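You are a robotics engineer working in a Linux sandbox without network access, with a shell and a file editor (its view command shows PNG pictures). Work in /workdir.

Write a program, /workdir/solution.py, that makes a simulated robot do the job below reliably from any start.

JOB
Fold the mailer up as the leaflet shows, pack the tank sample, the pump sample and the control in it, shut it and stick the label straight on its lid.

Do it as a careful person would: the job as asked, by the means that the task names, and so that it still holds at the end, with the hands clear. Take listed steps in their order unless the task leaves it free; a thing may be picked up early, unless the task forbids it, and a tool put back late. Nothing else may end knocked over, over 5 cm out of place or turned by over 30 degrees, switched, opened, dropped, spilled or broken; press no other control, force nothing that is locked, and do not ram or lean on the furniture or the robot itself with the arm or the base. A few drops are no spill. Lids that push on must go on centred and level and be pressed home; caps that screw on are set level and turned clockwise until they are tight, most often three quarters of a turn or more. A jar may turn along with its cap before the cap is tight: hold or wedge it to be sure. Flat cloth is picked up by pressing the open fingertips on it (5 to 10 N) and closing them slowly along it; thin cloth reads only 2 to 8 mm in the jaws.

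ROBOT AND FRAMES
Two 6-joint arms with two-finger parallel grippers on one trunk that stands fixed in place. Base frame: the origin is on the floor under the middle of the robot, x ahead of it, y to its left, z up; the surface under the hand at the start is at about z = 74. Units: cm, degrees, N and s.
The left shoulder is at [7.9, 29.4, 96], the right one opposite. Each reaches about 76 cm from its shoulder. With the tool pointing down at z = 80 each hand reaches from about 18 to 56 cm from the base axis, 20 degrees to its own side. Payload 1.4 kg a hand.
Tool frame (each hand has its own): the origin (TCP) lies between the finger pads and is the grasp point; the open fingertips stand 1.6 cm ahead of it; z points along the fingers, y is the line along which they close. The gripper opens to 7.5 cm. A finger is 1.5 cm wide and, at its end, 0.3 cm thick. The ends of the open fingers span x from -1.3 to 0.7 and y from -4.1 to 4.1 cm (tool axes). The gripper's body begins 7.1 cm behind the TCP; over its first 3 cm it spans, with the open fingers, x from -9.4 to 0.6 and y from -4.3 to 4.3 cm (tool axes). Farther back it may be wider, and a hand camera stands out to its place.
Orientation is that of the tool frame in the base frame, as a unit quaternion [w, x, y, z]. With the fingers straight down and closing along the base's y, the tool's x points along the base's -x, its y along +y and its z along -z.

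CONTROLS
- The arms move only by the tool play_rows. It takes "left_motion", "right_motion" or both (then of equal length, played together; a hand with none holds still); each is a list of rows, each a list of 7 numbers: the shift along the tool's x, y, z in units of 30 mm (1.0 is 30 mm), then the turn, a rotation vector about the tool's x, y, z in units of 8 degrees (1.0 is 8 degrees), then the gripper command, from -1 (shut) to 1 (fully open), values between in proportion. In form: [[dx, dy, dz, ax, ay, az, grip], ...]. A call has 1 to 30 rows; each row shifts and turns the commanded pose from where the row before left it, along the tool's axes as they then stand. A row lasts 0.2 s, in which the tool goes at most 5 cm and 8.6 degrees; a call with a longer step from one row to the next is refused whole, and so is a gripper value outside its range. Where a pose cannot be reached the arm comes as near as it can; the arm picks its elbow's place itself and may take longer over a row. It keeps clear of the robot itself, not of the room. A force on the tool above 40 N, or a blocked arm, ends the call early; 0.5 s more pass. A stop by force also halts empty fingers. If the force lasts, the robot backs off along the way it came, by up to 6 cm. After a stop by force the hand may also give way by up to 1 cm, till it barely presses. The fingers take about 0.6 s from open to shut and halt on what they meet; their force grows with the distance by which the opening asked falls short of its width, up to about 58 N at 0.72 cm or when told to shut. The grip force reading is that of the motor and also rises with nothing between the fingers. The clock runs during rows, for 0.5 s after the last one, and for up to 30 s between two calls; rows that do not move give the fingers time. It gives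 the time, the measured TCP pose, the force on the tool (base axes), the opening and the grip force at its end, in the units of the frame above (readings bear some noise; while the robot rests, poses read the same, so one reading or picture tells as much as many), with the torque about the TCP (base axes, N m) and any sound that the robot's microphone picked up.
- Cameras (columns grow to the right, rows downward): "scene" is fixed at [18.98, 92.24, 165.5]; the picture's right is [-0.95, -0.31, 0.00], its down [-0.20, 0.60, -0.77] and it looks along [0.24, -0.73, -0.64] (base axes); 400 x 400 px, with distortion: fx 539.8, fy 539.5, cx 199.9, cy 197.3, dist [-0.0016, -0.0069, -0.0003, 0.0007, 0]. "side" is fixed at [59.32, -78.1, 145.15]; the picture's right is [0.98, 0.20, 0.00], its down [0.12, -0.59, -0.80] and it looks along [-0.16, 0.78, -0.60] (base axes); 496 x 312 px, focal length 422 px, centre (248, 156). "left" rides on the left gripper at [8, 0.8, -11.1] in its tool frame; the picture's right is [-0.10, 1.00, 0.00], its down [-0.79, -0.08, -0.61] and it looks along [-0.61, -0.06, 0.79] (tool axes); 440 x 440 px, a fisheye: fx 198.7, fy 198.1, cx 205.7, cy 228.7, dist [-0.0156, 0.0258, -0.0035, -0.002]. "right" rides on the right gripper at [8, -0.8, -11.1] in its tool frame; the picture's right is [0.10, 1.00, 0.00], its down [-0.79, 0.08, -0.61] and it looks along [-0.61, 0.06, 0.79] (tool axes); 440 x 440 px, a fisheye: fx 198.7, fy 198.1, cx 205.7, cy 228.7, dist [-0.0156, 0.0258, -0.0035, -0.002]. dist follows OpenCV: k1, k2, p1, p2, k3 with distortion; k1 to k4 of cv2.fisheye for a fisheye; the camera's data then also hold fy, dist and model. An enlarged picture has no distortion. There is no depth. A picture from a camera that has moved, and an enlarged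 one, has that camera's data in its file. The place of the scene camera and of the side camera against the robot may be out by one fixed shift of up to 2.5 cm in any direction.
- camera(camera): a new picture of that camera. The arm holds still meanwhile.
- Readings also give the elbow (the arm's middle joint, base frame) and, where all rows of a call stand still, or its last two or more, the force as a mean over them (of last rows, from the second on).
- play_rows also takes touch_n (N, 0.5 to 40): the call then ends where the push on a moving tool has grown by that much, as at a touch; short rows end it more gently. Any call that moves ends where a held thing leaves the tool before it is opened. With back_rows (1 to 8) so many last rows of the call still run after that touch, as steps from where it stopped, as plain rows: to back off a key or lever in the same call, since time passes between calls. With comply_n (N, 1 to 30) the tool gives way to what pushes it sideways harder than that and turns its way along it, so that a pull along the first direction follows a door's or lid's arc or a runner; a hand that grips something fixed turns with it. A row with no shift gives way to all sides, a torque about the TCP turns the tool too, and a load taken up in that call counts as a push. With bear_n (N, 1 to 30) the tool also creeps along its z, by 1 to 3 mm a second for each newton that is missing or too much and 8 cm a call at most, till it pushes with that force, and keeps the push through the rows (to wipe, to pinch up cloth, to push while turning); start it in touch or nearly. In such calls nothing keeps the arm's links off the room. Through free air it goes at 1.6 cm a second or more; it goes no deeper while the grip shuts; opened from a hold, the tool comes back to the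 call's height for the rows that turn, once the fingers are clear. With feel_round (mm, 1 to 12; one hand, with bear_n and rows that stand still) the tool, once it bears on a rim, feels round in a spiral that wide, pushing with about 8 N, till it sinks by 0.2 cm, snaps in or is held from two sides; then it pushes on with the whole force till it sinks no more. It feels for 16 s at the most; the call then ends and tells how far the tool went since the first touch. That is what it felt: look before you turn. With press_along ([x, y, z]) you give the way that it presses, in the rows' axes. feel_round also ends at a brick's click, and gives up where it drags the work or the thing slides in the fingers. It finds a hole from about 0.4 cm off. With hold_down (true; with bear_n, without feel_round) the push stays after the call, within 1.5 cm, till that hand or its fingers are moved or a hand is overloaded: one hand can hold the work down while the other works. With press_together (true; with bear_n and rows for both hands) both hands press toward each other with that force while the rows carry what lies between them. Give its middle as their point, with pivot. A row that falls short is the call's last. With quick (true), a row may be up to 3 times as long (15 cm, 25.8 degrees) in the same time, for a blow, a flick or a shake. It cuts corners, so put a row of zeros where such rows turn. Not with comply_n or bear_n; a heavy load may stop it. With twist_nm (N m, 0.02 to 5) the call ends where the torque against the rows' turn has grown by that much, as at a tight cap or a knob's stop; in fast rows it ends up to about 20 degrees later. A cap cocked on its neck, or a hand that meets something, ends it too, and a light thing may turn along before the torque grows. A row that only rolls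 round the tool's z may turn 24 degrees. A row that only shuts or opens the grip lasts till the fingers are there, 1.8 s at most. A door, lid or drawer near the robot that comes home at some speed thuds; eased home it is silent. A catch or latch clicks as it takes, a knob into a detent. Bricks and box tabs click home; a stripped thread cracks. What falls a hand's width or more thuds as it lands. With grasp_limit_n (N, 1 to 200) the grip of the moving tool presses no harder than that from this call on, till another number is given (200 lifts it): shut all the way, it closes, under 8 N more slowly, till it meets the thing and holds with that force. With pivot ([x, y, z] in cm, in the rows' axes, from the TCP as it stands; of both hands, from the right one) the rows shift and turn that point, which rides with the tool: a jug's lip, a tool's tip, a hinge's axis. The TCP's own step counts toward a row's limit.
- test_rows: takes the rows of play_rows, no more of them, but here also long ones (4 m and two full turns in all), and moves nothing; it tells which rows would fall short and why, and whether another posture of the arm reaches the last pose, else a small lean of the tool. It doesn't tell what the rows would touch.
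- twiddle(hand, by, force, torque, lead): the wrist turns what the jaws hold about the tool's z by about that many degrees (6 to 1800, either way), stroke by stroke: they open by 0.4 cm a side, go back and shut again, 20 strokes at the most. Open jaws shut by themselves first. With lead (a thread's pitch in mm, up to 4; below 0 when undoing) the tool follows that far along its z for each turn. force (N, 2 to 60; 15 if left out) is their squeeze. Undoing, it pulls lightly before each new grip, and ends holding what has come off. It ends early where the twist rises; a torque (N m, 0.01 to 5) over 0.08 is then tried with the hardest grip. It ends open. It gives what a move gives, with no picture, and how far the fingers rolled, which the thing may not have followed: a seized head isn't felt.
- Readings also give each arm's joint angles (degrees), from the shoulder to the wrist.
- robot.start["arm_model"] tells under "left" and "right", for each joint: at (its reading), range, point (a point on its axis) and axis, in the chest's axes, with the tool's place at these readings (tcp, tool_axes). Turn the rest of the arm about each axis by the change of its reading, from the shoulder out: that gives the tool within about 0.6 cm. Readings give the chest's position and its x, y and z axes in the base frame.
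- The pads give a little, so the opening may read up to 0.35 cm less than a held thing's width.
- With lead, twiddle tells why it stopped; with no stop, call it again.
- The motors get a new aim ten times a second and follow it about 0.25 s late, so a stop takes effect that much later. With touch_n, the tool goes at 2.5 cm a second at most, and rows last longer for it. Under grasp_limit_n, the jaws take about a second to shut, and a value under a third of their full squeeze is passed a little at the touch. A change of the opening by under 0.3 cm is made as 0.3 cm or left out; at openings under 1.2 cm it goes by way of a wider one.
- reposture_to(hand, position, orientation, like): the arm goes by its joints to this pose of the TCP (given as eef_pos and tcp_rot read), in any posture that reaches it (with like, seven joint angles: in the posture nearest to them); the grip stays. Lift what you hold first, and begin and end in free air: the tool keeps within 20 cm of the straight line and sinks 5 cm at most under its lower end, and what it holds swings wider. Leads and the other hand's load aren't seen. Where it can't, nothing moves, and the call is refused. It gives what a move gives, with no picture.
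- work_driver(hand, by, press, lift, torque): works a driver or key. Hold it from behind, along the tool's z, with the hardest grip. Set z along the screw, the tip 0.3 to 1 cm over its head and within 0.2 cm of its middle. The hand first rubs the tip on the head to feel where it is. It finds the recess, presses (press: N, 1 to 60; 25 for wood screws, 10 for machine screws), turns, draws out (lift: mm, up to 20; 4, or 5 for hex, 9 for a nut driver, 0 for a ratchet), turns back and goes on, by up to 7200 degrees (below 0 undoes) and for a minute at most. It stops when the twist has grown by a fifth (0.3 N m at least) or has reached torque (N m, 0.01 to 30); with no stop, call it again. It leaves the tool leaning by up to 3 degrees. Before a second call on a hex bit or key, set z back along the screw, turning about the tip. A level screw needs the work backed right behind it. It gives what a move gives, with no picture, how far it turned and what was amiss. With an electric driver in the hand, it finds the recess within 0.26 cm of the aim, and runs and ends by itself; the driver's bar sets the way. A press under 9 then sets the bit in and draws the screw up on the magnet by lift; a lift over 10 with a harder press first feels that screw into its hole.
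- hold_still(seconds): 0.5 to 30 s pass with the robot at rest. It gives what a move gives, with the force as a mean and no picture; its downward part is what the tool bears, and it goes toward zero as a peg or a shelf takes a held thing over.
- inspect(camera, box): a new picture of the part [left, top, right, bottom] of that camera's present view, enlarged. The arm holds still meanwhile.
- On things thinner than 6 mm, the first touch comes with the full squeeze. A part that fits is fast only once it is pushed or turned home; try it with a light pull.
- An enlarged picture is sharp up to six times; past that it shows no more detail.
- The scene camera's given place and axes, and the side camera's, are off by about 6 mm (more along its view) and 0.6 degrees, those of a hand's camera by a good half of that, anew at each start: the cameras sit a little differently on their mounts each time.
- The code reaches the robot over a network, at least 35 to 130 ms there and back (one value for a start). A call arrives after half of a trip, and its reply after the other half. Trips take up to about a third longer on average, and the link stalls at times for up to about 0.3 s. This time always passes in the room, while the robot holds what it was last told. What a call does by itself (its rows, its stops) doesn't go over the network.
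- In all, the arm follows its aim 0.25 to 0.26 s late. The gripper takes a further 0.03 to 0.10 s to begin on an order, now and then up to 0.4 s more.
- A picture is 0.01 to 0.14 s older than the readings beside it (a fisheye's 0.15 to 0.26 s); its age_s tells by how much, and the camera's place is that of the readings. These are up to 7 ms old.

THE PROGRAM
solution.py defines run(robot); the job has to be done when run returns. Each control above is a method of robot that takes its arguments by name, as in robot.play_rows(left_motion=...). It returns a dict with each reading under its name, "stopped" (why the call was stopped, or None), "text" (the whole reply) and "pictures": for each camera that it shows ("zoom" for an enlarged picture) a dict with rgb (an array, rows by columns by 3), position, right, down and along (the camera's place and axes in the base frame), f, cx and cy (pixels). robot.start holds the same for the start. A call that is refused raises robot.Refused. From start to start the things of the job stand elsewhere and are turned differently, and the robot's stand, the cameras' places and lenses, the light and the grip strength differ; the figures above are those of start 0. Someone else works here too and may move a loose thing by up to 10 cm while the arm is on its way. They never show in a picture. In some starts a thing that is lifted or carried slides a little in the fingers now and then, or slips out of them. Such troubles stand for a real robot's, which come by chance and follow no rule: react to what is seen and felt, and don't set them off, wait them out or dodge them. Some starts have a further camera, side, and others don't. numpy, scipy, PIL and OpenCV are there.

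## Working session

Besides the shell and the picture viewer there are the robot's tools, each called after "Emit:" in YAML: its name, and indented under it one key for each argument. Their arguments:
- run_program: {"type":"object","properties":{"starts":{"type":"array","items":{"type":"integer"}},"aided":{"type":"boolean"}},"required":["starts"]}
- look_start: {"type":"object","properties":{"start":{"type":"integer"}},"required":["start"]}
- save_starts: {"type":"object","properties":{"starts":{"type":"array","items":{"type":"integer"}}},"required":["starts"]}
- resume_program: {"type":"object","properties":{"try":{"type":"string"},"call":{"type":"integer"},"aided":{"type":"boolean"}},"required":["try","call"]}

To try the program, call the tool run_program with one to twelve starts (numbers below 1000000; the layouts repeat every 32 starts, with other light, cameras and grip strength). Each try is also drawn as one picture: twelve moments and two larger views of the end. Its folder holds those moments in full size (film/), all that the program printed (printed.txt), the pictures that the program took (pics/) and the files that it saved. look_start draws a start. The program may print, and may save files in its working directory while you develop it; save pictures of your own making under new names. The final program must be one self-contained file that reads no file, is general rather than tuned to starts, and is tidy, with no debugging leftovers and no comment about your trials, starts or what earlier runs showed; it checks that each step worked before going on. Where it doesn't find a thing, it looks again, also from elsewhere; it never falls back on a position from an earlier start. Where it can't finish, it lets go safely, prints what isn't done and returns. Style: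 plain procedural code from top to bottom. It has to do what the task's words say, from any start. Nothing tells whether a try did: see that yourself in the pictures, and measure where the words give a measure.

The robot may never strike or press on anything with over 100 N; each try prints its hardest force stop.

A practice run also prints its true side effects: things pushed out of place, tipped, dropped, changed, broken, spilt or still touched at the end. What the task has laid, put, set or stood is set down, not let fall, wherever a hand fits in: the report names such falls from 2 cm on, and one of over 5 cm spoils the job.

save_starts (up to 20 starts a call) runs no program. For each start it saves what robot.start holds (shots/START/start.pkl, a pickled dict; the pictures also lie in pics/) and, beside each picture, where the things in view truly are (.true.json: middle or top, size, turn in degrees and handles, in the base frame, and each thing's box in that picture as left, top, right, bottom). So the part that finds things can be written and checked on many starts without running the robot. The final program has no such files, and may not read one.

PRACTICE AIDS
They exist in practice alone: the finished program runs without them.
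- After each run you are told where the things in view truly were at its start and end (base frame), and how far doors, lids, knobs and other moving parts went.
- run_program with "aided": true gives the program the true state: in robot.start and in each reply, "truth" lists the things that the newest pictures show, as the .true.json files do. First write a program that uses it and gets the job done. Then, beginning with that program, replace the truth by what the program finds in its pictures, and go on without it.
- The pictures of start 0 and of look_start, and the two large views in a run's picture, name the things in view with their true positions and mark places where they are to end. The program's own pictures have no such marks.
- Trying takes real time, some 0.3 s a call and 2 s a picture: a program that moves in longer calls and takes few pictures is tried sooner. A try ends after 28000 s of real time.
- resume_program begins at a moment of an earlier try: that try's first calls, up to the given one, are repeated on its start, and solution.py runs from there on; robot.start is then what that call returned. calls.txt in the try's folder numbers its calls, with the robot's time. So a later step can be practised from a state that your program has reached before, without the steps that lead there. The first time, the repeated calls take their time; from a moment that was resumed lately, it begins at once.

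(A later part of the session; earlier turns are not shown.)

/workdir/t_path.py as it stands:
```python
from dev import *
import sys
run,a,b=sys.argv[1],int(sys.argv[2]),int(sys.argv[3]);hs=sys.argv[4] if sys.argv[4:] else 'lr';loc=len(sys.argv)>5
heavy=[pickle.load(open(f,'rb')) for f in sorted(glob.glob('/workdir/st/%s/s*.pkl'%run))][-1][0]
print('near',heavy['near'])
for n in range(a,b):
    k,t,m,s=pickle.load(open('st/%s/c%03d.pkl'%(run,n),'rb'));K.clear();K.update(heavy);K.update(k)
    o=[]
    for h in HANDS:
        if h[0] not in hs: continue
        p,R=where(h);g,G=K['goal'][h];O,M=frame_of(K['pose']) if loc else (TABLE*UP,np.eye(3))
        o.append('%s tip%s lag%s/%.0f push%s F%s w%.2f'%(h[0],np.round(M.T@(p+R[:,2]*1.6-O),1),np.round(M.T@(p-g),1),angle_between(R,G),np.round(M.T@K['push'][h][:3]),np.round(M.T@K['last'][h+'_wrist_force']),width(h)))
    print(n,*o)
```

```bash
cd /workdir; for s in 83 85 87 89 65; do grep -h "w\[" runs/117_start$s/log.txt | cut -c1-140; done; python3 t_path.py 117_83 152 158 lr loc | cut -c1-170; python3 t_path.py 117_83 175 178 lr loc | cut -c1-170;  python3 t_path.py 117_85 282 285 lr loc | cut -c1-170; python3 t_path.py 117_85 305 308 lr loc | cut -c1-170; ls runs/117_start83/film | head -20 | tr '\n' ' '
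```

```text
   w[43.25 8 -75] p[38.75 8 -70] r[37.25 8 -90] l[41.75 -2 -90] l[40.25 0 -90]
   w[40.5 8 -85] p[36 8 -80] r[39 10 -100] l[40.5 0 -95] l[40.5 0 -90]
   w[40.5 12 -80] p[36 12 -75] r[36 10 -85] l[42 2 -95] l[40.5 0 -85]
   w[39 2 -85] p[33 2 -60] r[39 6 -95] l[40.5 -2 -90] l[40.5 0 -90]
   w[39.75 0 -90] p[36.75 -2 -95] r[39.75 0 -80] l[41.25 -2 -90] l[41.25 2 -90]
near 29.75
152 l tip[-46.4 -19 22] lag[-0.2 0 -0.4]/0 push[0 0 0] F[0 1 0] w7.45 r tip[4.4 -6 2.3] lag[-0.1 0.2 0.4]/1 push[0 0 0] F[1 -1 0] w0.23
153 l tip[-50.6 10.9 22] lag[-0.2 0.1 -0.4]/0 push[0 0 0] F[0 0 0] w7.45 r tip[5.2 -5.7 6.6] lag[0.2 0.2 0.1]/1 push[0 0 0] F[0 -2 -1] w0.23
154 l tip[-50.6 10.9 22] lag[-0.2 0.1 -0.4]/0 push[0 0 0] F[0 0 0] w7.45 r tip[5.1 -5.8 6.4] lag[0.1 0.1 -0.1]/1 push[0 0 0] F[1 4 0] w0.23
155 l tip[-14 13.8 13.4] lag[-0.4 0.2 0]/1 push[0 0 0] F[0 0 1] w5.06 r tip[5 -5.8 6.4] lag[0.1 0.1 -0.1]/1 push[0 0 0] F[1 2 0] w0.23
156 l tip[-6.9 10.1 10.2] lag[-0.2 0.2 0.2]/1 push[0 0 0] F[0 1 0] w5.06 r tip[5 -5.8 6.4] lag[0.1 0.1 -0.1]/1 push[0 0 0] F[0 1 0] w0.23
157 l tip[-6.9 10.1 10.2] lag[-0.2 0.2 0.1]/0 push[0 0 0] F[1 0 0] w0.00 r tip[5 -5.8 6.4] lag[0.1 0.1 -0.1]/1 push[0 0 0] F[0 2 -1] w0.23
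near 29.75
175 l tip[-50.6 10.8 22.1] lag[-0.1 0 -0.3]/1 push[0 0 0] F[0 1 0] w7.45 r tip[5.1 -5.7 6.6] lag[0.2 0.2 0]/2 push[0 0 0] F[-4 -6 2] w0.21
176 l tip[-13.7 13.7 13.6] lag[-0.1 0.2 0.2]/0 push[0 0 0] F[-1 2 1] w4.97 r tip[5.1 -5.7 6.6] lag[0.2 0.2 0.1]/2 push[0 0 0] F[-1 0 1] w0.21
177 l tip[-6.8 9.8 10.5] lag[-0.1 0 0.4]/1 push[0 0 0] F[0 2 0] w4.97 r tip[5.1 -5.7 6.6] lag[0.1 0.2 0.1]/2 push[0 0 0] F[0 -1 1] w0.21
near 24.75
282 l tip[-33 9.7 22.2] lag[-0.1 0 -0.2]/0 push[0 0 0] F[1 -1 -1] w7.49 r tip[5 -5.8 6.6] lag[0.1 0.1 0.1]/1 push[0 0 0] F[-1 1 1] w0.20
283 l tip[-13.8 13.7 13.7] lag[-0.2 0.2 0.3]/1 push[0 0 0] F[0 0 2] w4.99 r tip[5 -5.8 6.5] lag[0.1 0.1 0]/1 push[0 0 0] F[0 1 0] w0.20
284 l tip[-6.9 9.9 9.8] lag[-0.1 0.1 -0.2]/0 push[0 0 0] F[-1 0 0] w4.99 r tip[5 -5.8 6.6] lag[0.1 0.1 0]/1 push[0 0 0] F[0 1 1] w0.20
near 24.75
305 l tip[-32.9 9.8 22.3] lag[0 0.2 -0.1]/1 push[0 0 0] F[-1 0 0] w7.45 r tip[5.1 -5.6 6.5] lag[0.1 0.3 0]/2 push[0 0 0] F[1 2 0] w0.20
306 l tip[-13.7 13.8 13.6] lag[-0.1 0.2 0.2]/1 push[0 0 0] F[0 2 1] w4.95 r tip[5.1 -5.7 6.4] lag[0.1 0.2 -0.1]/2 push[0 0 0] F[1 1 0] w0.20
307 l tip[-6.8 10.2 10.1] lag[-0.1 0.4 0.1]/0 push[0 0 0] F[-2 5 -1] w4.95 r tip[5.1 -5.7 6.4] lag[0.1 0.2 -0.1]/2 push[0 0 0] F[0 1 1] w0.20
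00_0s.png 01_15s.png 02_39s.png 03_61s.png 04_87s.png 05_104s.png 06_133s.png 07_157s.png 08_196s.png 09_232s.png 10_291s.png 11_330s.png 
```

```bash
cd /workdir; ls; wc -l src/*.py; cat dev.py
```

```text
__pycache__
calan.py
calan2.py
calan3.py
d1.txt
d2.txt
dev.py
dry.py
e1.py
e2.py
e3.py
e4.py
e5.py
e6.py
e7.py
e8.py
e9.py
ed.py
ex.py
fing.py
fitcoll.py
kin.py
lg.sh
lib.py
mont.py
old_dev.py
old_dev2.py
old_fold_v1.py
old_lid_P2.py
pics
pics.sh
planB.py
planC.py
planD.py
pp.sh
probe.pkl
runs
shots
showl.py
showv.py
sites.pkl
solution.py
src
src_v1
src_v2
src_v3
src_v4
src_v5
src_v6
st
st_a.pkl
start0
t.py
t_cal.py
t_col.py
t_edge0.py
t_edge1.py
t_find.py
t_fit.py
t_lag.py
t_park.py
t_path.py
t_probe.py
t_q.py
t_s.py
t_site.py
t_site2.py
t_site3.py
t_things.py
t_top.py
t_truth.py
t_turn.py
t_txt.py
t_x.py
v
views
vis.py
   360 src/a_core.py
   289 src/b_cam.py
   137 src/c_survey.py
    71 src/d_mailer.py
   111 src/d_room.py
   153 src/d_sight.py
   141 src/d_things.py
   387 src/e_fold.py
   159 src/f_lid.py
   152 src/g_jars.py
   121 src/h_label.py
   161 src/i_plan.py
   225 src/z_run.py
  2467 total
# development helpers: loads the src files into this namespace
import glob,pickle,time,json,os,traceback
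for _f in sorted(glob.glob('/workdir/src/*.py')): exec(compile(open(_f).read(),_f,'exec'))
np.set_printoptions(precision=2,suppress=True,linewidth=180,formatter={'float':lambda x:'%g'%round(x+0.0,2)})
TRUTH={};N=[0];RUN=os.path.basename(os.getcwd()).replace('start','');DEV={'step':0,'keep':True}
HEAVY=('cameras','bare','rooms','sights','arm','prying')
def _dump(name,heavy):
    os.makedirs('/workdir/st/'+RUN,exist_ok=True)
    pickle.dump(({k:v for k,v in K.items() if k!='robot' and (heavy or k not in HEAVY)},TRUTH,N[0],DEV['step']),open('/workdir/st/%s/%s.pkl'%(RUN,name),'wb'))
import builtins
def print(*a,**k):
    if DEV.get('quiet'):
        with open('log.txt','a') as f: builtins.print(*a,**k,file=f)
        if str(a[0]).startswith(('TROUBLE','== end')): builtins.print(STEPS[min(DEV['step'],len(STEPS)-1)].__name__,*a,**k)
    else: builtins.print(*a,**k)
_call=call
def call(name,**a):
    if RUN[:3].isdigit(): _dump('c%03d'%N[0],False)
    r=_call(name,**a);N[0]+=1
    for t in r.get('truth',[]) or []: TRUTH[t['name']]=dict(t,n=N[0])
    if 'text' in r and name not in('camera','inspect'):
        ex=[l for l in r['text'].split('\n') if not (l.split(':')[0] in ('t','chest position','chest axes') or l.startswith(('left_','right_')) or 'joints allow' in l or l.startswith('stops so far'))]
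        F={h:np.linalg.norm(r[h+'_wrist_force']) for h in HANDS if h+'_wrist_force' in r}
        if F and max(F.values())>30: ex.append('F %s'%np.round(list(F.values())))
        if ex: print('   !',N[0],' | '.join(ex)[:200])
    return r
def load(robot,run,n):
    """state of an earlier run at call n"""
    heavy=[pickle.load(open(f,'rb')) for f in sorted(glob.glob('/workdir/st/%s/s*.pkl'%run))]
    heavy=[h for h in heavy if h[2]<=n][-1]
    k,t,m,s=heavy if heavy[2]==n else pickle.load(open('/workdir/st/%s/c%03d.pkl'%(run,n),'rb'))
    K.clear();K.update(heavy[0]);K.update(k);K['robot']=robot;TRUTH.update(t);N[0]=m;DEV['step']=s
    if abs(robot.start['t']-K['last']['t'])>2: print('STATE MISMATCH',robot.start['t'],K['last']['t'])
    _dump('s%03d'%N[0],True)
def truth_pose():
    t=TRUTH['mailer'];return vec(*t['centre'][:2],t['yaw'])
TN={'front':'front wall','back':'back wall','lid':'lid','tuck':'tuck flap'}
for _s in ('left','right'):
    TN.update({_s+' front ear':_s+' front ear',_s+' back ear':_s+' back ear',_s+' outer':_s+' outer wall',_s+' top':_s+' wall top',_s+' inner':_s+' inner wall',_s+' wing':_s+' lid wing'})
def short(n): return n.replace('right ','R').replace('left ','L').replace(' ear','E').replace('front','fr').replace('back','bk').replace(' ','')
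def angles(doubts=()):
    if 'mailer' not in TRUTH: print('   #%d'%N[0],K['pose'],*['%s=%.0f'%(short(k),K['folds'][k]) for k in doubts]);return
    t=TRUTH['mailer'];last=max(x['n'] for x in TRUTH.values());d=K['pose']-truth_pose()-K.get('toff',0);d[2]=wrap(d[2])
    out=[]
    for k,v in TN.items():
        x=TRUTH.get('mailer '+v)
        if x is None: continue
        mine=K['folds'].get(k,0)
        if k in doubts or abs(x['now']-DEV.setdefault('shown',{}).get(k,0))>2.5:
            DEV.setdefault('shown',{})[k]=x['now']
            out.append('%s%s=%.0f%s'%('' if x['n']>=last-2 else '~',short(k),x['now'],'(%.0f)'%mine if k in doubts else ''))
    q=K.pop('quality',(1,1,0))
    print('   #%d'%N[0],np.round(truth_pose(),1),'err',np.round(d,1),'q%d/%d'%(100*q[0],100*q[1]) if q[1]<0.75 else '','tilt %s'%t['tilt'] if t['tilt']>1.5 else '',*out)
_fb=fell_behind
def fell_behind(h):
    (a,A,_),(b,B,_)=K['command'][h],reading(h);r=_fb(h)
    if r: print('   #%d behind'%N[0],h,b-a,'%.1f'%angle_between(A,B))
    return r
_refit=refit
def refit(*h,others=(),**d):
    try: return _refit(*h,others=others,**d)
    finally: angles([k.replace('_',' ') for k in d]+[k for o in others for k in o])
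def loadpic(f):
    f=f.replace('.png','').replace('.json',''); c=json.load(open(f+'.json'))
    c['rgb']=cv2.imread(f+'.png')[:,:,::-1].copy(); return c
def tip(h,f=0):
    p,R=where(h);o,M=frame_of(K['pose']);return M.T@(p+R@vec(0,f*width(h)/2,1.6)-o)
def sh(t,h,f=0):
    p,R=where(h);g,G=K['goal'][h];o,M=frame_of(K['pose'])
    print('#%d %s %s tip=%s lag=%s/%.1f F=%s w=%.2f/%.0fN'%(N[0],t,h[0],tip(h,f),M.T@(p-g),angle_between(R,G),np.round(M.T@K['last'][h+'_wrist_force']),width(h),K['last'][h+'_gripper_force']))
def st(t='',size=44,c='scene',at=None):
    look(c,place(0,2,6) if at is None else at,size);angles()
    print('   ',t,*['%s lag=%s/%.1f w=%.2f push=%s'%(h[0],np.round(-lag(h)[:3],1),np.degrees(np.linalg.norm(lag(h)[3:])),width(h),np.round(K['push'][h],1)) for h in HANDS if np.abs(K['push'][h]).max()>0 or np.linalg.norm(lag(h)[:3])>0.4 or width(h)<7])
def tjar(name): return vec(*TRUTH[name]['centre'][:2])+K['toff'][:2] if name in TRUTH and 'toff' in K else None
_find_jar=find_jar
def find_jar(v,name,*a):
    s=_find_jar(v,name,*a);t=tjar(name)
    print('   #%d'%N[0],name,s,'' if t is None or s is None else 'err %s'%(s-t));return s
_find_label=find_label
def find_label(v,*a):
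    s=_find_label(v,*a);t=TRUTH.get('label')
    print('   #%d'%N[0],'label',s,'' if t is None or s is None else 'err %s'%(s-vec(*t['centre'][:2],t['yaw'])-K['toff']));return s
_look=look
def look(c,at=None,size=46.0):
    v=_look(c,at,size)
    if K.get('pose') is not None and DEV['keep'] and RUN[:3].isdigit():
        pickle.dump(dict(view=v,truth=dict(TRUTH),n=N[0],toff=K.get('toff'),pose=K['pose'],folds=dict(K['folds']),jars=dict(K['jars']),label=K['label'],tools={h:(*where(h),width(h)) for h in HANDS}),open('/workdir/views/%s_%03d_%s.pkl'%(RUN,N[0],c),'wb'))
    return v
def attempt(action,*a):
    try: action(*a);return True
    except Trouble as e:
        print('TROUBLE',N[0],action.__name__,str(e)[:110]);back_off();return False
def steps(robot,upto=99,tries=1,resume=None):
    """run the steps from the start or from a saved state"""
    if resume is None:
        begin(robot)
        for t in robot.start.get('truth',[]) or []: TRUTH[t['name']]=dict(t,n=0)
    elif resume: load(robot,*resume)
    t0=time.time()
    for k in range(DEV['step'],min(upto,len(STEPS))):
        DEV['step']=k;_dump('s%03d'%N[0],True);step=STEPS[k]
        print('== %d %s call %d t=%.0f wall=%.0f'%(k,step.__name__,N[0],K['last']['t'],time.time()-t0))
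        for count in range(tries):
            K['again']=count>0 or DEV.pop('again',False)
            if attempt(step): break
        else:
            st('fail',30);return False
        if k==0 and 'mailer' in TRUTH:
            K['toff']=K['pose']-truth_pose();K['toff'][2]=wrap(K['toff'][2]);print('   toff',K['toff'],'misfits',np.round([s['misfit'] for s in K['sights']],1),list(K['cameras']))
        if k==1: print('  ',*['%s%s'%(a[0],b) for a,b in K['sites'].items()])
    DEV['step']=min(upto,len(STEPS));_dump('s%03d'%N[0],True)
    if upto>=len(STEPS): park(*HANDS)
    print('== end call %d t=%.0f wall=%.0f'%(N[0],K['last']['t'],time.time()-t0));return True
```

```bash
cd /workdir; cat src/a_core.py
```

```text
"""Fold a roll-end mailer, pack three sample jars in it, shut it and label it."""
import re
import time

import cv2
import numpy as np
from scipy.ndimage import map_coordinates
from scipy.optimize import least_squares
from scipy.spatial.transform import Rotation

HANDS = ('left', 'right')
SIDE = {'left': 1, 'right': -1}
OTHER = {'left': 'right', 'right': 'left'}
TABLE = 74.0
UP = np.array([0.0, 0.0, 1.0])
JOINTS = [0, 1, 3, 4, 5, 6]
STIFFNESS = np.array([80, 80, 80, 17, 12, 12])
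OPEN, SHUT = 7.5, 0.08

# All that the program knows: readings, commanded poses, calibration and the mailer's state.
K = {}


class Trouble(Exception):
    """A step that cannot be finished."""


def need(condition, complaint):
    if not condition:
        raise Trouble(complaint)


# ---------------------------------------------------------------- geometry

def vec(*v):
    return np.array(v, float)


def unit(v):
    v = np.asarray(v, float)
    return v / np.linalg.norm(v)


def cross(a, b):
    return np.array([a[1] * b[2] - a[2] * b[1], a[2] * b[0] - a[0] * b[2], a[0] * b[1] - a[1] * b[0]])


def turn(v):
    """Rotation matrix of a rotation vector."""
    return cv2.Rodrigues(np.asarray(v, float))[0]


def spin(axis, degrees):
    return turn(unit(axis) * np.radians(degrees))


def rotvec(R):
    v = vec(R[2, 1] - R[1, 2], R[0, 2] - R[2, 0], R[1, 0] - R[0, 1]) / 2
    s, c = np.linalg.norm(v), (np.trace(R) - 1) / 2
    if c < -0.9:
        return Rotation.from_matrix(R).as_rotvec()
    return v if s < 1e-9 else v * np.arctan2(s, c) / s


def angle_between(A, B):
    return np.degrees(np.linalg.norm(rotvec(A.T @ B)))


def wrap(degrees):
    return (degrees + 180) % 360 - 180


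def sin(degrees):
    return np.sin(np.radians(degrees))


def cos(degrees):
    return np.cos(np.radians(degrees))


def tan(degrees):
    return np.tan(np.radians(degrees))


def lerp(a, b, count):
    return [tuple(np.add(a, np.subtract(b, a) * k / count)) for k in range(1, count + 1)]


def tool(fingers, camera_side):
    """Tool axes from the way the fingers point and the side that the hand camera is on."""
    z = unit(fingers)
    x = unit(np.asarray(camera_side, float) - z * np.dot(camera_side, z))
    return np.column_stack([x, cross(z, x), z])


# ---------------------------------------------------------------- arm model

def read_arm(model, chest):
    u, _, v = np.linalg.svd(np.array(model['tool_axes']).T)
    return dict(at=np.radians(model['at'])[JOINTS], range=np.radians(model['range'])[JOINTS],
                point=np.array(model['point'])[JOINTS] + chest, axis=[unit(model['axis'][j]) for j in JOINTS],
                tcp=np.array(model['tcp']) + chest, axes=u @ v)


def forward(hand, q):
    """Nominal tool pose for joint angles, with each joint's point and axis."""
    arm = K['arm'][hand]
    R, t = np.eye(3), np.zeros(3)
    points, axes = np.empty((6, 3)), np.empty((6, 3))
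    for j in range(6):
        p, a = arm['point'][j], arm['axis'][j]
        points[j], axes[j] = R @ p + t, R @ a
        Q = turn(a * (q[j] - arm['at'][j]))
        t = t + R @ (p - Q @ p)
        R = R @ Q
    return R @ arm['tcp'] + t, R @ arm['axes'], points, axes


def inverse(hand, p, R, q):
    """Joint angles for a nominal pose, and by how much (cm) they miss it."""
    limits = K['arm'][hand]['range']
    for _ in range(40):
        a, A, points, axes = forward(hand, q)
        error = np.r_[p - a, 15 * rotvec(R @ A.T)]
        if np.linalg.norm(error) < 0.02:
            break
        J = np.vstack([np.cross(axes, a - points).T, 15 * axes.T])
        pull = J.T @ error
        J[:, (q <= limits[:, 0]) & (pull < 0) | (q >= limits[:, 1]) & (pull > 0)] = 0
        step = np.linalg.solve(J.T @ J + (0.3 + 8 * np.linalg.norm(error)) * np.eye(6), J.T @ error)
        new = np.clip(q + step * min(1, 0.4 / np.abs(step).max()), limits[:, 0], limits[:, 1])
        if np.abs(new - q).max() < 1e-4:
            break
        q = new
    return q, np.linalg.norm(error)


# An arm's error: joint offsets, shift and turn of its mount, give of the joints under their
# own weight, shift and turn of the hand camera. These are the values to expect and their spread.
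ERROR_MEAN = np.r_[np.zeros(6), 0, 0, 0, 0, -0.018, 0, np.radians([0, 0.05, 0.1, 0.3, 0.15, 0]), np.zeros(6)]
ERROR_SPREAD = np.r_[np.radians([0.6, 0.9, 1.2, 4.5, 2.5, 2.5]), 1.2, 0.6, 0.4, 0.006, 0.012, 0.004,
                     np.radians([0.001, 0.05, 0.15, 0.2, 0.2, 0.001]), 0.35, 0.35, 0.4, 0.006, 0.006, 0.006]


def weight_torques(points, axes, p, R):
    masses = ((1.2, (points[1] + points[2]) / 2), (0.9, (points[2] + points[3]) / 2),
              (0.45, (points[3] + points[4]) / 2), (0.4, points[5]), (0.7, p + R @ vec(-4, 0, -10)))
    torques = np.zeros(6)
    for j in range(1, 6):
        arm = sum(m * (c - points[j]) for m, c in masses[j - 1:])
        torques[j] = 0.0981 * (arm[0] * axes[j][1] - arm[1] * axes[j][0])
    return torques


def true_pose(hand, p, R, q, error=None):
    """Where the tool truly is when it reads (p, R) at joint angles q."""
    e = K['error'][hand] if error is None else error
    a, A, points, axes = forward(hand, q)
    b, B, _, _ = forward(hand, q + e[:6] + e[12:18] * weight_torques(points, axes, a, A))
    mount, foot = turn(e[9:12]), K['arm'][hand]['point'][0]
    return foot + e[6:9] + mount @ (b + p - a - foot), mount @ B @ A.T @ R


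def reading_for(hand, p, R, q):
    """The reading at which the tool truly is at (p, R), with its joint angles and their miss."""
    a, A, _, _ = forward(hand, q)
    for _ in range(4):
        b, B = true_pose(hand, a, A, q)
        if np.linalg.norm(p - b) + 0.25 * angle_between(B, R) < 0.03:
            return a, A, q, 0.0
        a, A = a + p - b, R @ B.T @ A
        q, miss = inverse(hand, a, A, q)
    return a, A, q, miss


def reading(hand):
    r = K['last']
    w, x, y, z = r[hand + '_tcp_rot']
    return (np.array(r[hand + '_eef_pos'], float), Rotation.from_quat([x, y, z, w]).as_matrix(),
            np.radians(r[hand + '_joint angles'])[JOINTS])


def where(hand):
    return true_pose(hand, *reading(hand))


def width(hand):
    return K['last'][hand + '_width']


def posture(hand, p, R):
    """Joint angles at which the tool truly is at a pose, and by how much they miss it."""
    foot, best = K['arm'][hand]['point'][0], (None, np.inf)
    wrist = p + R @ vec(-4.4, 0, -24) - foot
    for pitch, roll in ((90, 0), (45, 60), (45, -60)):
        start = np.radians([-SIDE[hand] * np.degrees(np.arctan2(wrist[1], wrist[0])), 35, 100, 30, pitch, roll])
        if best[1] > 5:
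            best = min(best, reading_for(hand, p, R, start)[2:], key=lambda found: found[1])
    return best


def slack(hand, p, R):
    """Degrees that the joints have left at a pose; below 0 if it is out of reach."""
    q, miss = posture(hand, p, R)
    if miss > 0.1:
        return -10 * miss
    limits = K['arm'][hand]['range']
    room = np.degrees(np.minimum(q - limits[:, 0], limits[:, 1] - q))
    return (room - [0, 0, 12, 0, 8, 0]).min()


# ---------------------------------------------------------------- moving

def call(name, **arguments):
    reply = getattr(K['robot'], name)(**arguments)
    if 't' in reply:
        K['last'] = {key: value for key, value in reply.items() if key != 'pictures'}
    K['clicks'] += sum('click' in line for line in reply['text'].split('\n') if line.startswith('heard'))
    return reply


def begin(robot):
    start = robot.start
    K.clear()
    K.update(robot=robot, last=start, clicks=0, command={}, goal={}, push={}, trim={},
             contact={hand: vec(0, 0, 1.6) for hand in HANDS}, opening={hand: OPEN for hand in HANDS},
             arm={hand: read_arm(start['arm_model'][hand], np.array(start['chest position'])) for hand in HANDS},
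             error={hand: ERROR_MEAN.copy() for hand in HANDS}, sights=[], tips={},
             pose=None, folds={}, jars={}, label=None, again=False, holder=None, load=None, way_down=[], packed=[])
    K['cameras'] = {name: hand_view(name, picture) if name in HANDS else view_of(picture) for name, picture in start['pictures'].items()}
    K['fixed'] = {name: np.zeros(6) for name in K['cameras'] if name not in HANDS}
    for hand in HANDS:
        resume_from_reading(hand)


def resume_from_reading(hand):
    K['command'][hand] = reading(hand)
    K['goal'][hand] = where(hand)
    K['push'][hand], K['trim'][hand] = np.zeros(6), np.zeros(3)


def give(hand, q, push):
    """The shift and turn by which the soft arm has to be sent beyond a pose to push there with a force and a moment."""
    p, R, points, axes = forward(hand, q)
    bend = (np.cross(axes, p + R @ K['contact'][hand] - points) @ push[:3] / 100 + axes @ push[3:]) / STIFFNESS
    return np.r_[bend @ np.cross(axes, p - points), bend @ axes]


def play(paths, speed=4.0, turning=8.0, rest=0, push=None, carrying=False, **options):
    """Move hands together through equally many true poses (p, R, opening or None); speeds are per row.

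    A hand's push (N), one for all poses or one for each, is built up on the way and stays. Returns whether all poses were reached."""
    hands = list(paths)
    rows, marks = {hand: [] for hand in hands}, {hand: [] for hand in hands}
    goal, command, opening = dict(K['goal']), dict(K['command']), dict(K['opening'])
    pushed = dict(K['push'])
    pushes = {hand: (push or {}).get(hand, pushed[hand]) for hand in hands}

    def add_row(hand, p, R, force):
        a, A, q = command[hand]
        b, B, q, _ = reading_for(hand, p + K['trim'][hand], R, q)
        beyond = give(hand, q, force)
        shift, twist = A.T @ (b + beyond[:3] - a), np.degrees(rotvec(A.T @ turn(beyond[3:]) @ B))
        part = min(1, 4.95 / max(np.linalg.norm(shift), 1e-6), 8.55 / max(np.linalg.norm(twist), 1e-6))
        command[hand] = a + A @ shift * part, A @ turn(np.radians(twist) * part), q
        grip = float(np.clip(opening[hand] / OPEN * 2 - 1, -1, 1))
        rows[hand].append([*(shift * part / 3).tolist(), *(twist * part / 8).tolist(), grip])
        marks[hand].append((command[hand], (p, R), opening[hand], force))

    for k, stops in enumerate(zip(*paths.values())):
        count, push = 1, {hand: np.r_[force[k] if isinstance(force, list) else force, np.zeros(6)][:6] for hand, force in pushes.items()}
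        for hand, (p, R, _) in zip(hands, stops):
            count = max(count, np.linalg.norm(p - goal[hand][0]) / speed, angle_between(goal[hand][1], R) / turning,
                        np.linalg.norm(push[hand] - pushed[hand]) / 5)
        count = int(np.ceil(count - 1e-6))
        for hand, (p, R, wide) in zip(hands, stops):
            a, A = goal[hand]
            opening[hand] = opening[hand] if wide is None else wide
            for f in np.arange(1, count + 1) / count:
                K['trim'][hand] = K['trim'][hand] * np.exp(-np.linalg.norm(p - a) / count / 8)
                add_row(hand, a + (p - a) * f, A @ turn(rotvec(A.T @ R) * f), pushed[hand] + (push[hand] - pushed[hand]) * f)
            goal[hand], pushed[hand] = (p, R), push[hand]
    for hand in hands:
        rows[hand] += [[0.0] * 6 + rows[hand][-1][6:]] * rest
        marks[hand] += marks[hand][-1:] * rest
    done, total = 0, len(rows[hands[0]])
    while done < total:
        reply = call('play_rows', **{hand + '_motion': rows[hand][done:done + 30] for hand in hands}, **options)
        cut = bool(reply['stopped']) or 'out of reach' in reply['text']
        folded_away = re.search(r'stopped in row (\d+).*held thing left', reply['text']) if not carrying else None
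        done = min(done + (int(folded_away[1]) if folded_away else 30), total)
        for hand in hands:
            K['command'][hand], K['goal'][hand], K['opening'][hand], K['push'][hand] = marks[hand][done - 1]
            if cut and not folded_away:
                resume_from_reading(hand)
        for hand in HANDS if reply['stopped'] else hands if cut else ():
            realign(hand)
        if reply['stopped'] and not folded_away:
            raise Trouble(f"the {' and the '.join(hands)} hand was stopped ({reply['stopped']})")
        if cut and not folded_away:
            return False
    return True


def follow(hand, stops, push=None, **options):
    return play({hand: stops}, push=None if push is None else {hand: push}, **options)


def move(hand, p, R=None, opening=None, **options):
    return follow(hand, [(p, K['goal'][hand][1] if R is None else R, opening)], **options)


def shift(hand, by, **options):
    return move(hand, K['goal'][hand][0] + by, **options)


def set_jaws(hand, opening, rest=2, **options):
    return move(hand, K['goal'][hand][0], None, opening, rest=rest, **options)


def realign(hand):
    """After a stop only the robot knows the commanded pose. Set it anew, with the hand in free air."""
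    p, R, _ = K['command'][hand]
    x, y, z, w = Rotation.from_matrix(R).as_quat().tolist()
    try:
        call('reposture_to', hand=hand, position=p.tolist(), orientation=[w, x, y, z], like=K['last'][hand + '_joint angles'])
    except K['robot'].Refused:
        resume_from_reading(hand)


def fell_behind(hand):
    """The robot cuts a command short that would bring it too near itself. If it has, go on from where the free hand is."""
    (a, A, _), (b, B, _) = K['command'][hand], reading(hand)
    behind = not K['push'][hand].any() and (np.linalg.norm(a - b) > 1.0 or angle_between(A, B) > 2.0)
    if behind:
        resume_from_reading(hand)
        realign(hand)
    return behind


def settle(hand):
    """Take out what the joints' friction has left between a free hand and its goal, for the moves nearby."""
    miss = K['goal'][hand][0] - where(hand)[0]
    if np.linalg.norm(miss) < 0.8:
        K['trim'][hand] = K['trim'][hand] + miss


def lag(hand):
    """The shift and turn from where a hand is to its goal."""
    (p, R), (a, A) = K['goal'][hand], where(hand)
    return np.r_[p - a, rotvec(R @ A.T)]


def needed_push(hand, most):
    """The push that would bring a loaded hand to its goal, up to a force."""
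    soft = np.column_stack([give(hand, K['command'][hand][2], load) for load in np.eye(6)])
    scale = vec(1, 1, 1, 0.05, 0.05, 0.05)
    A = soft * scale / scale[:, None]
    push = K['push'][hand] + scale * np.linalg.solve(A.T @ A + 1e-4 * np.eye(6), A.T @ (lag(hand) / scale))
    return push * min(1, most / np.linalg.norm(push[:3]))
```

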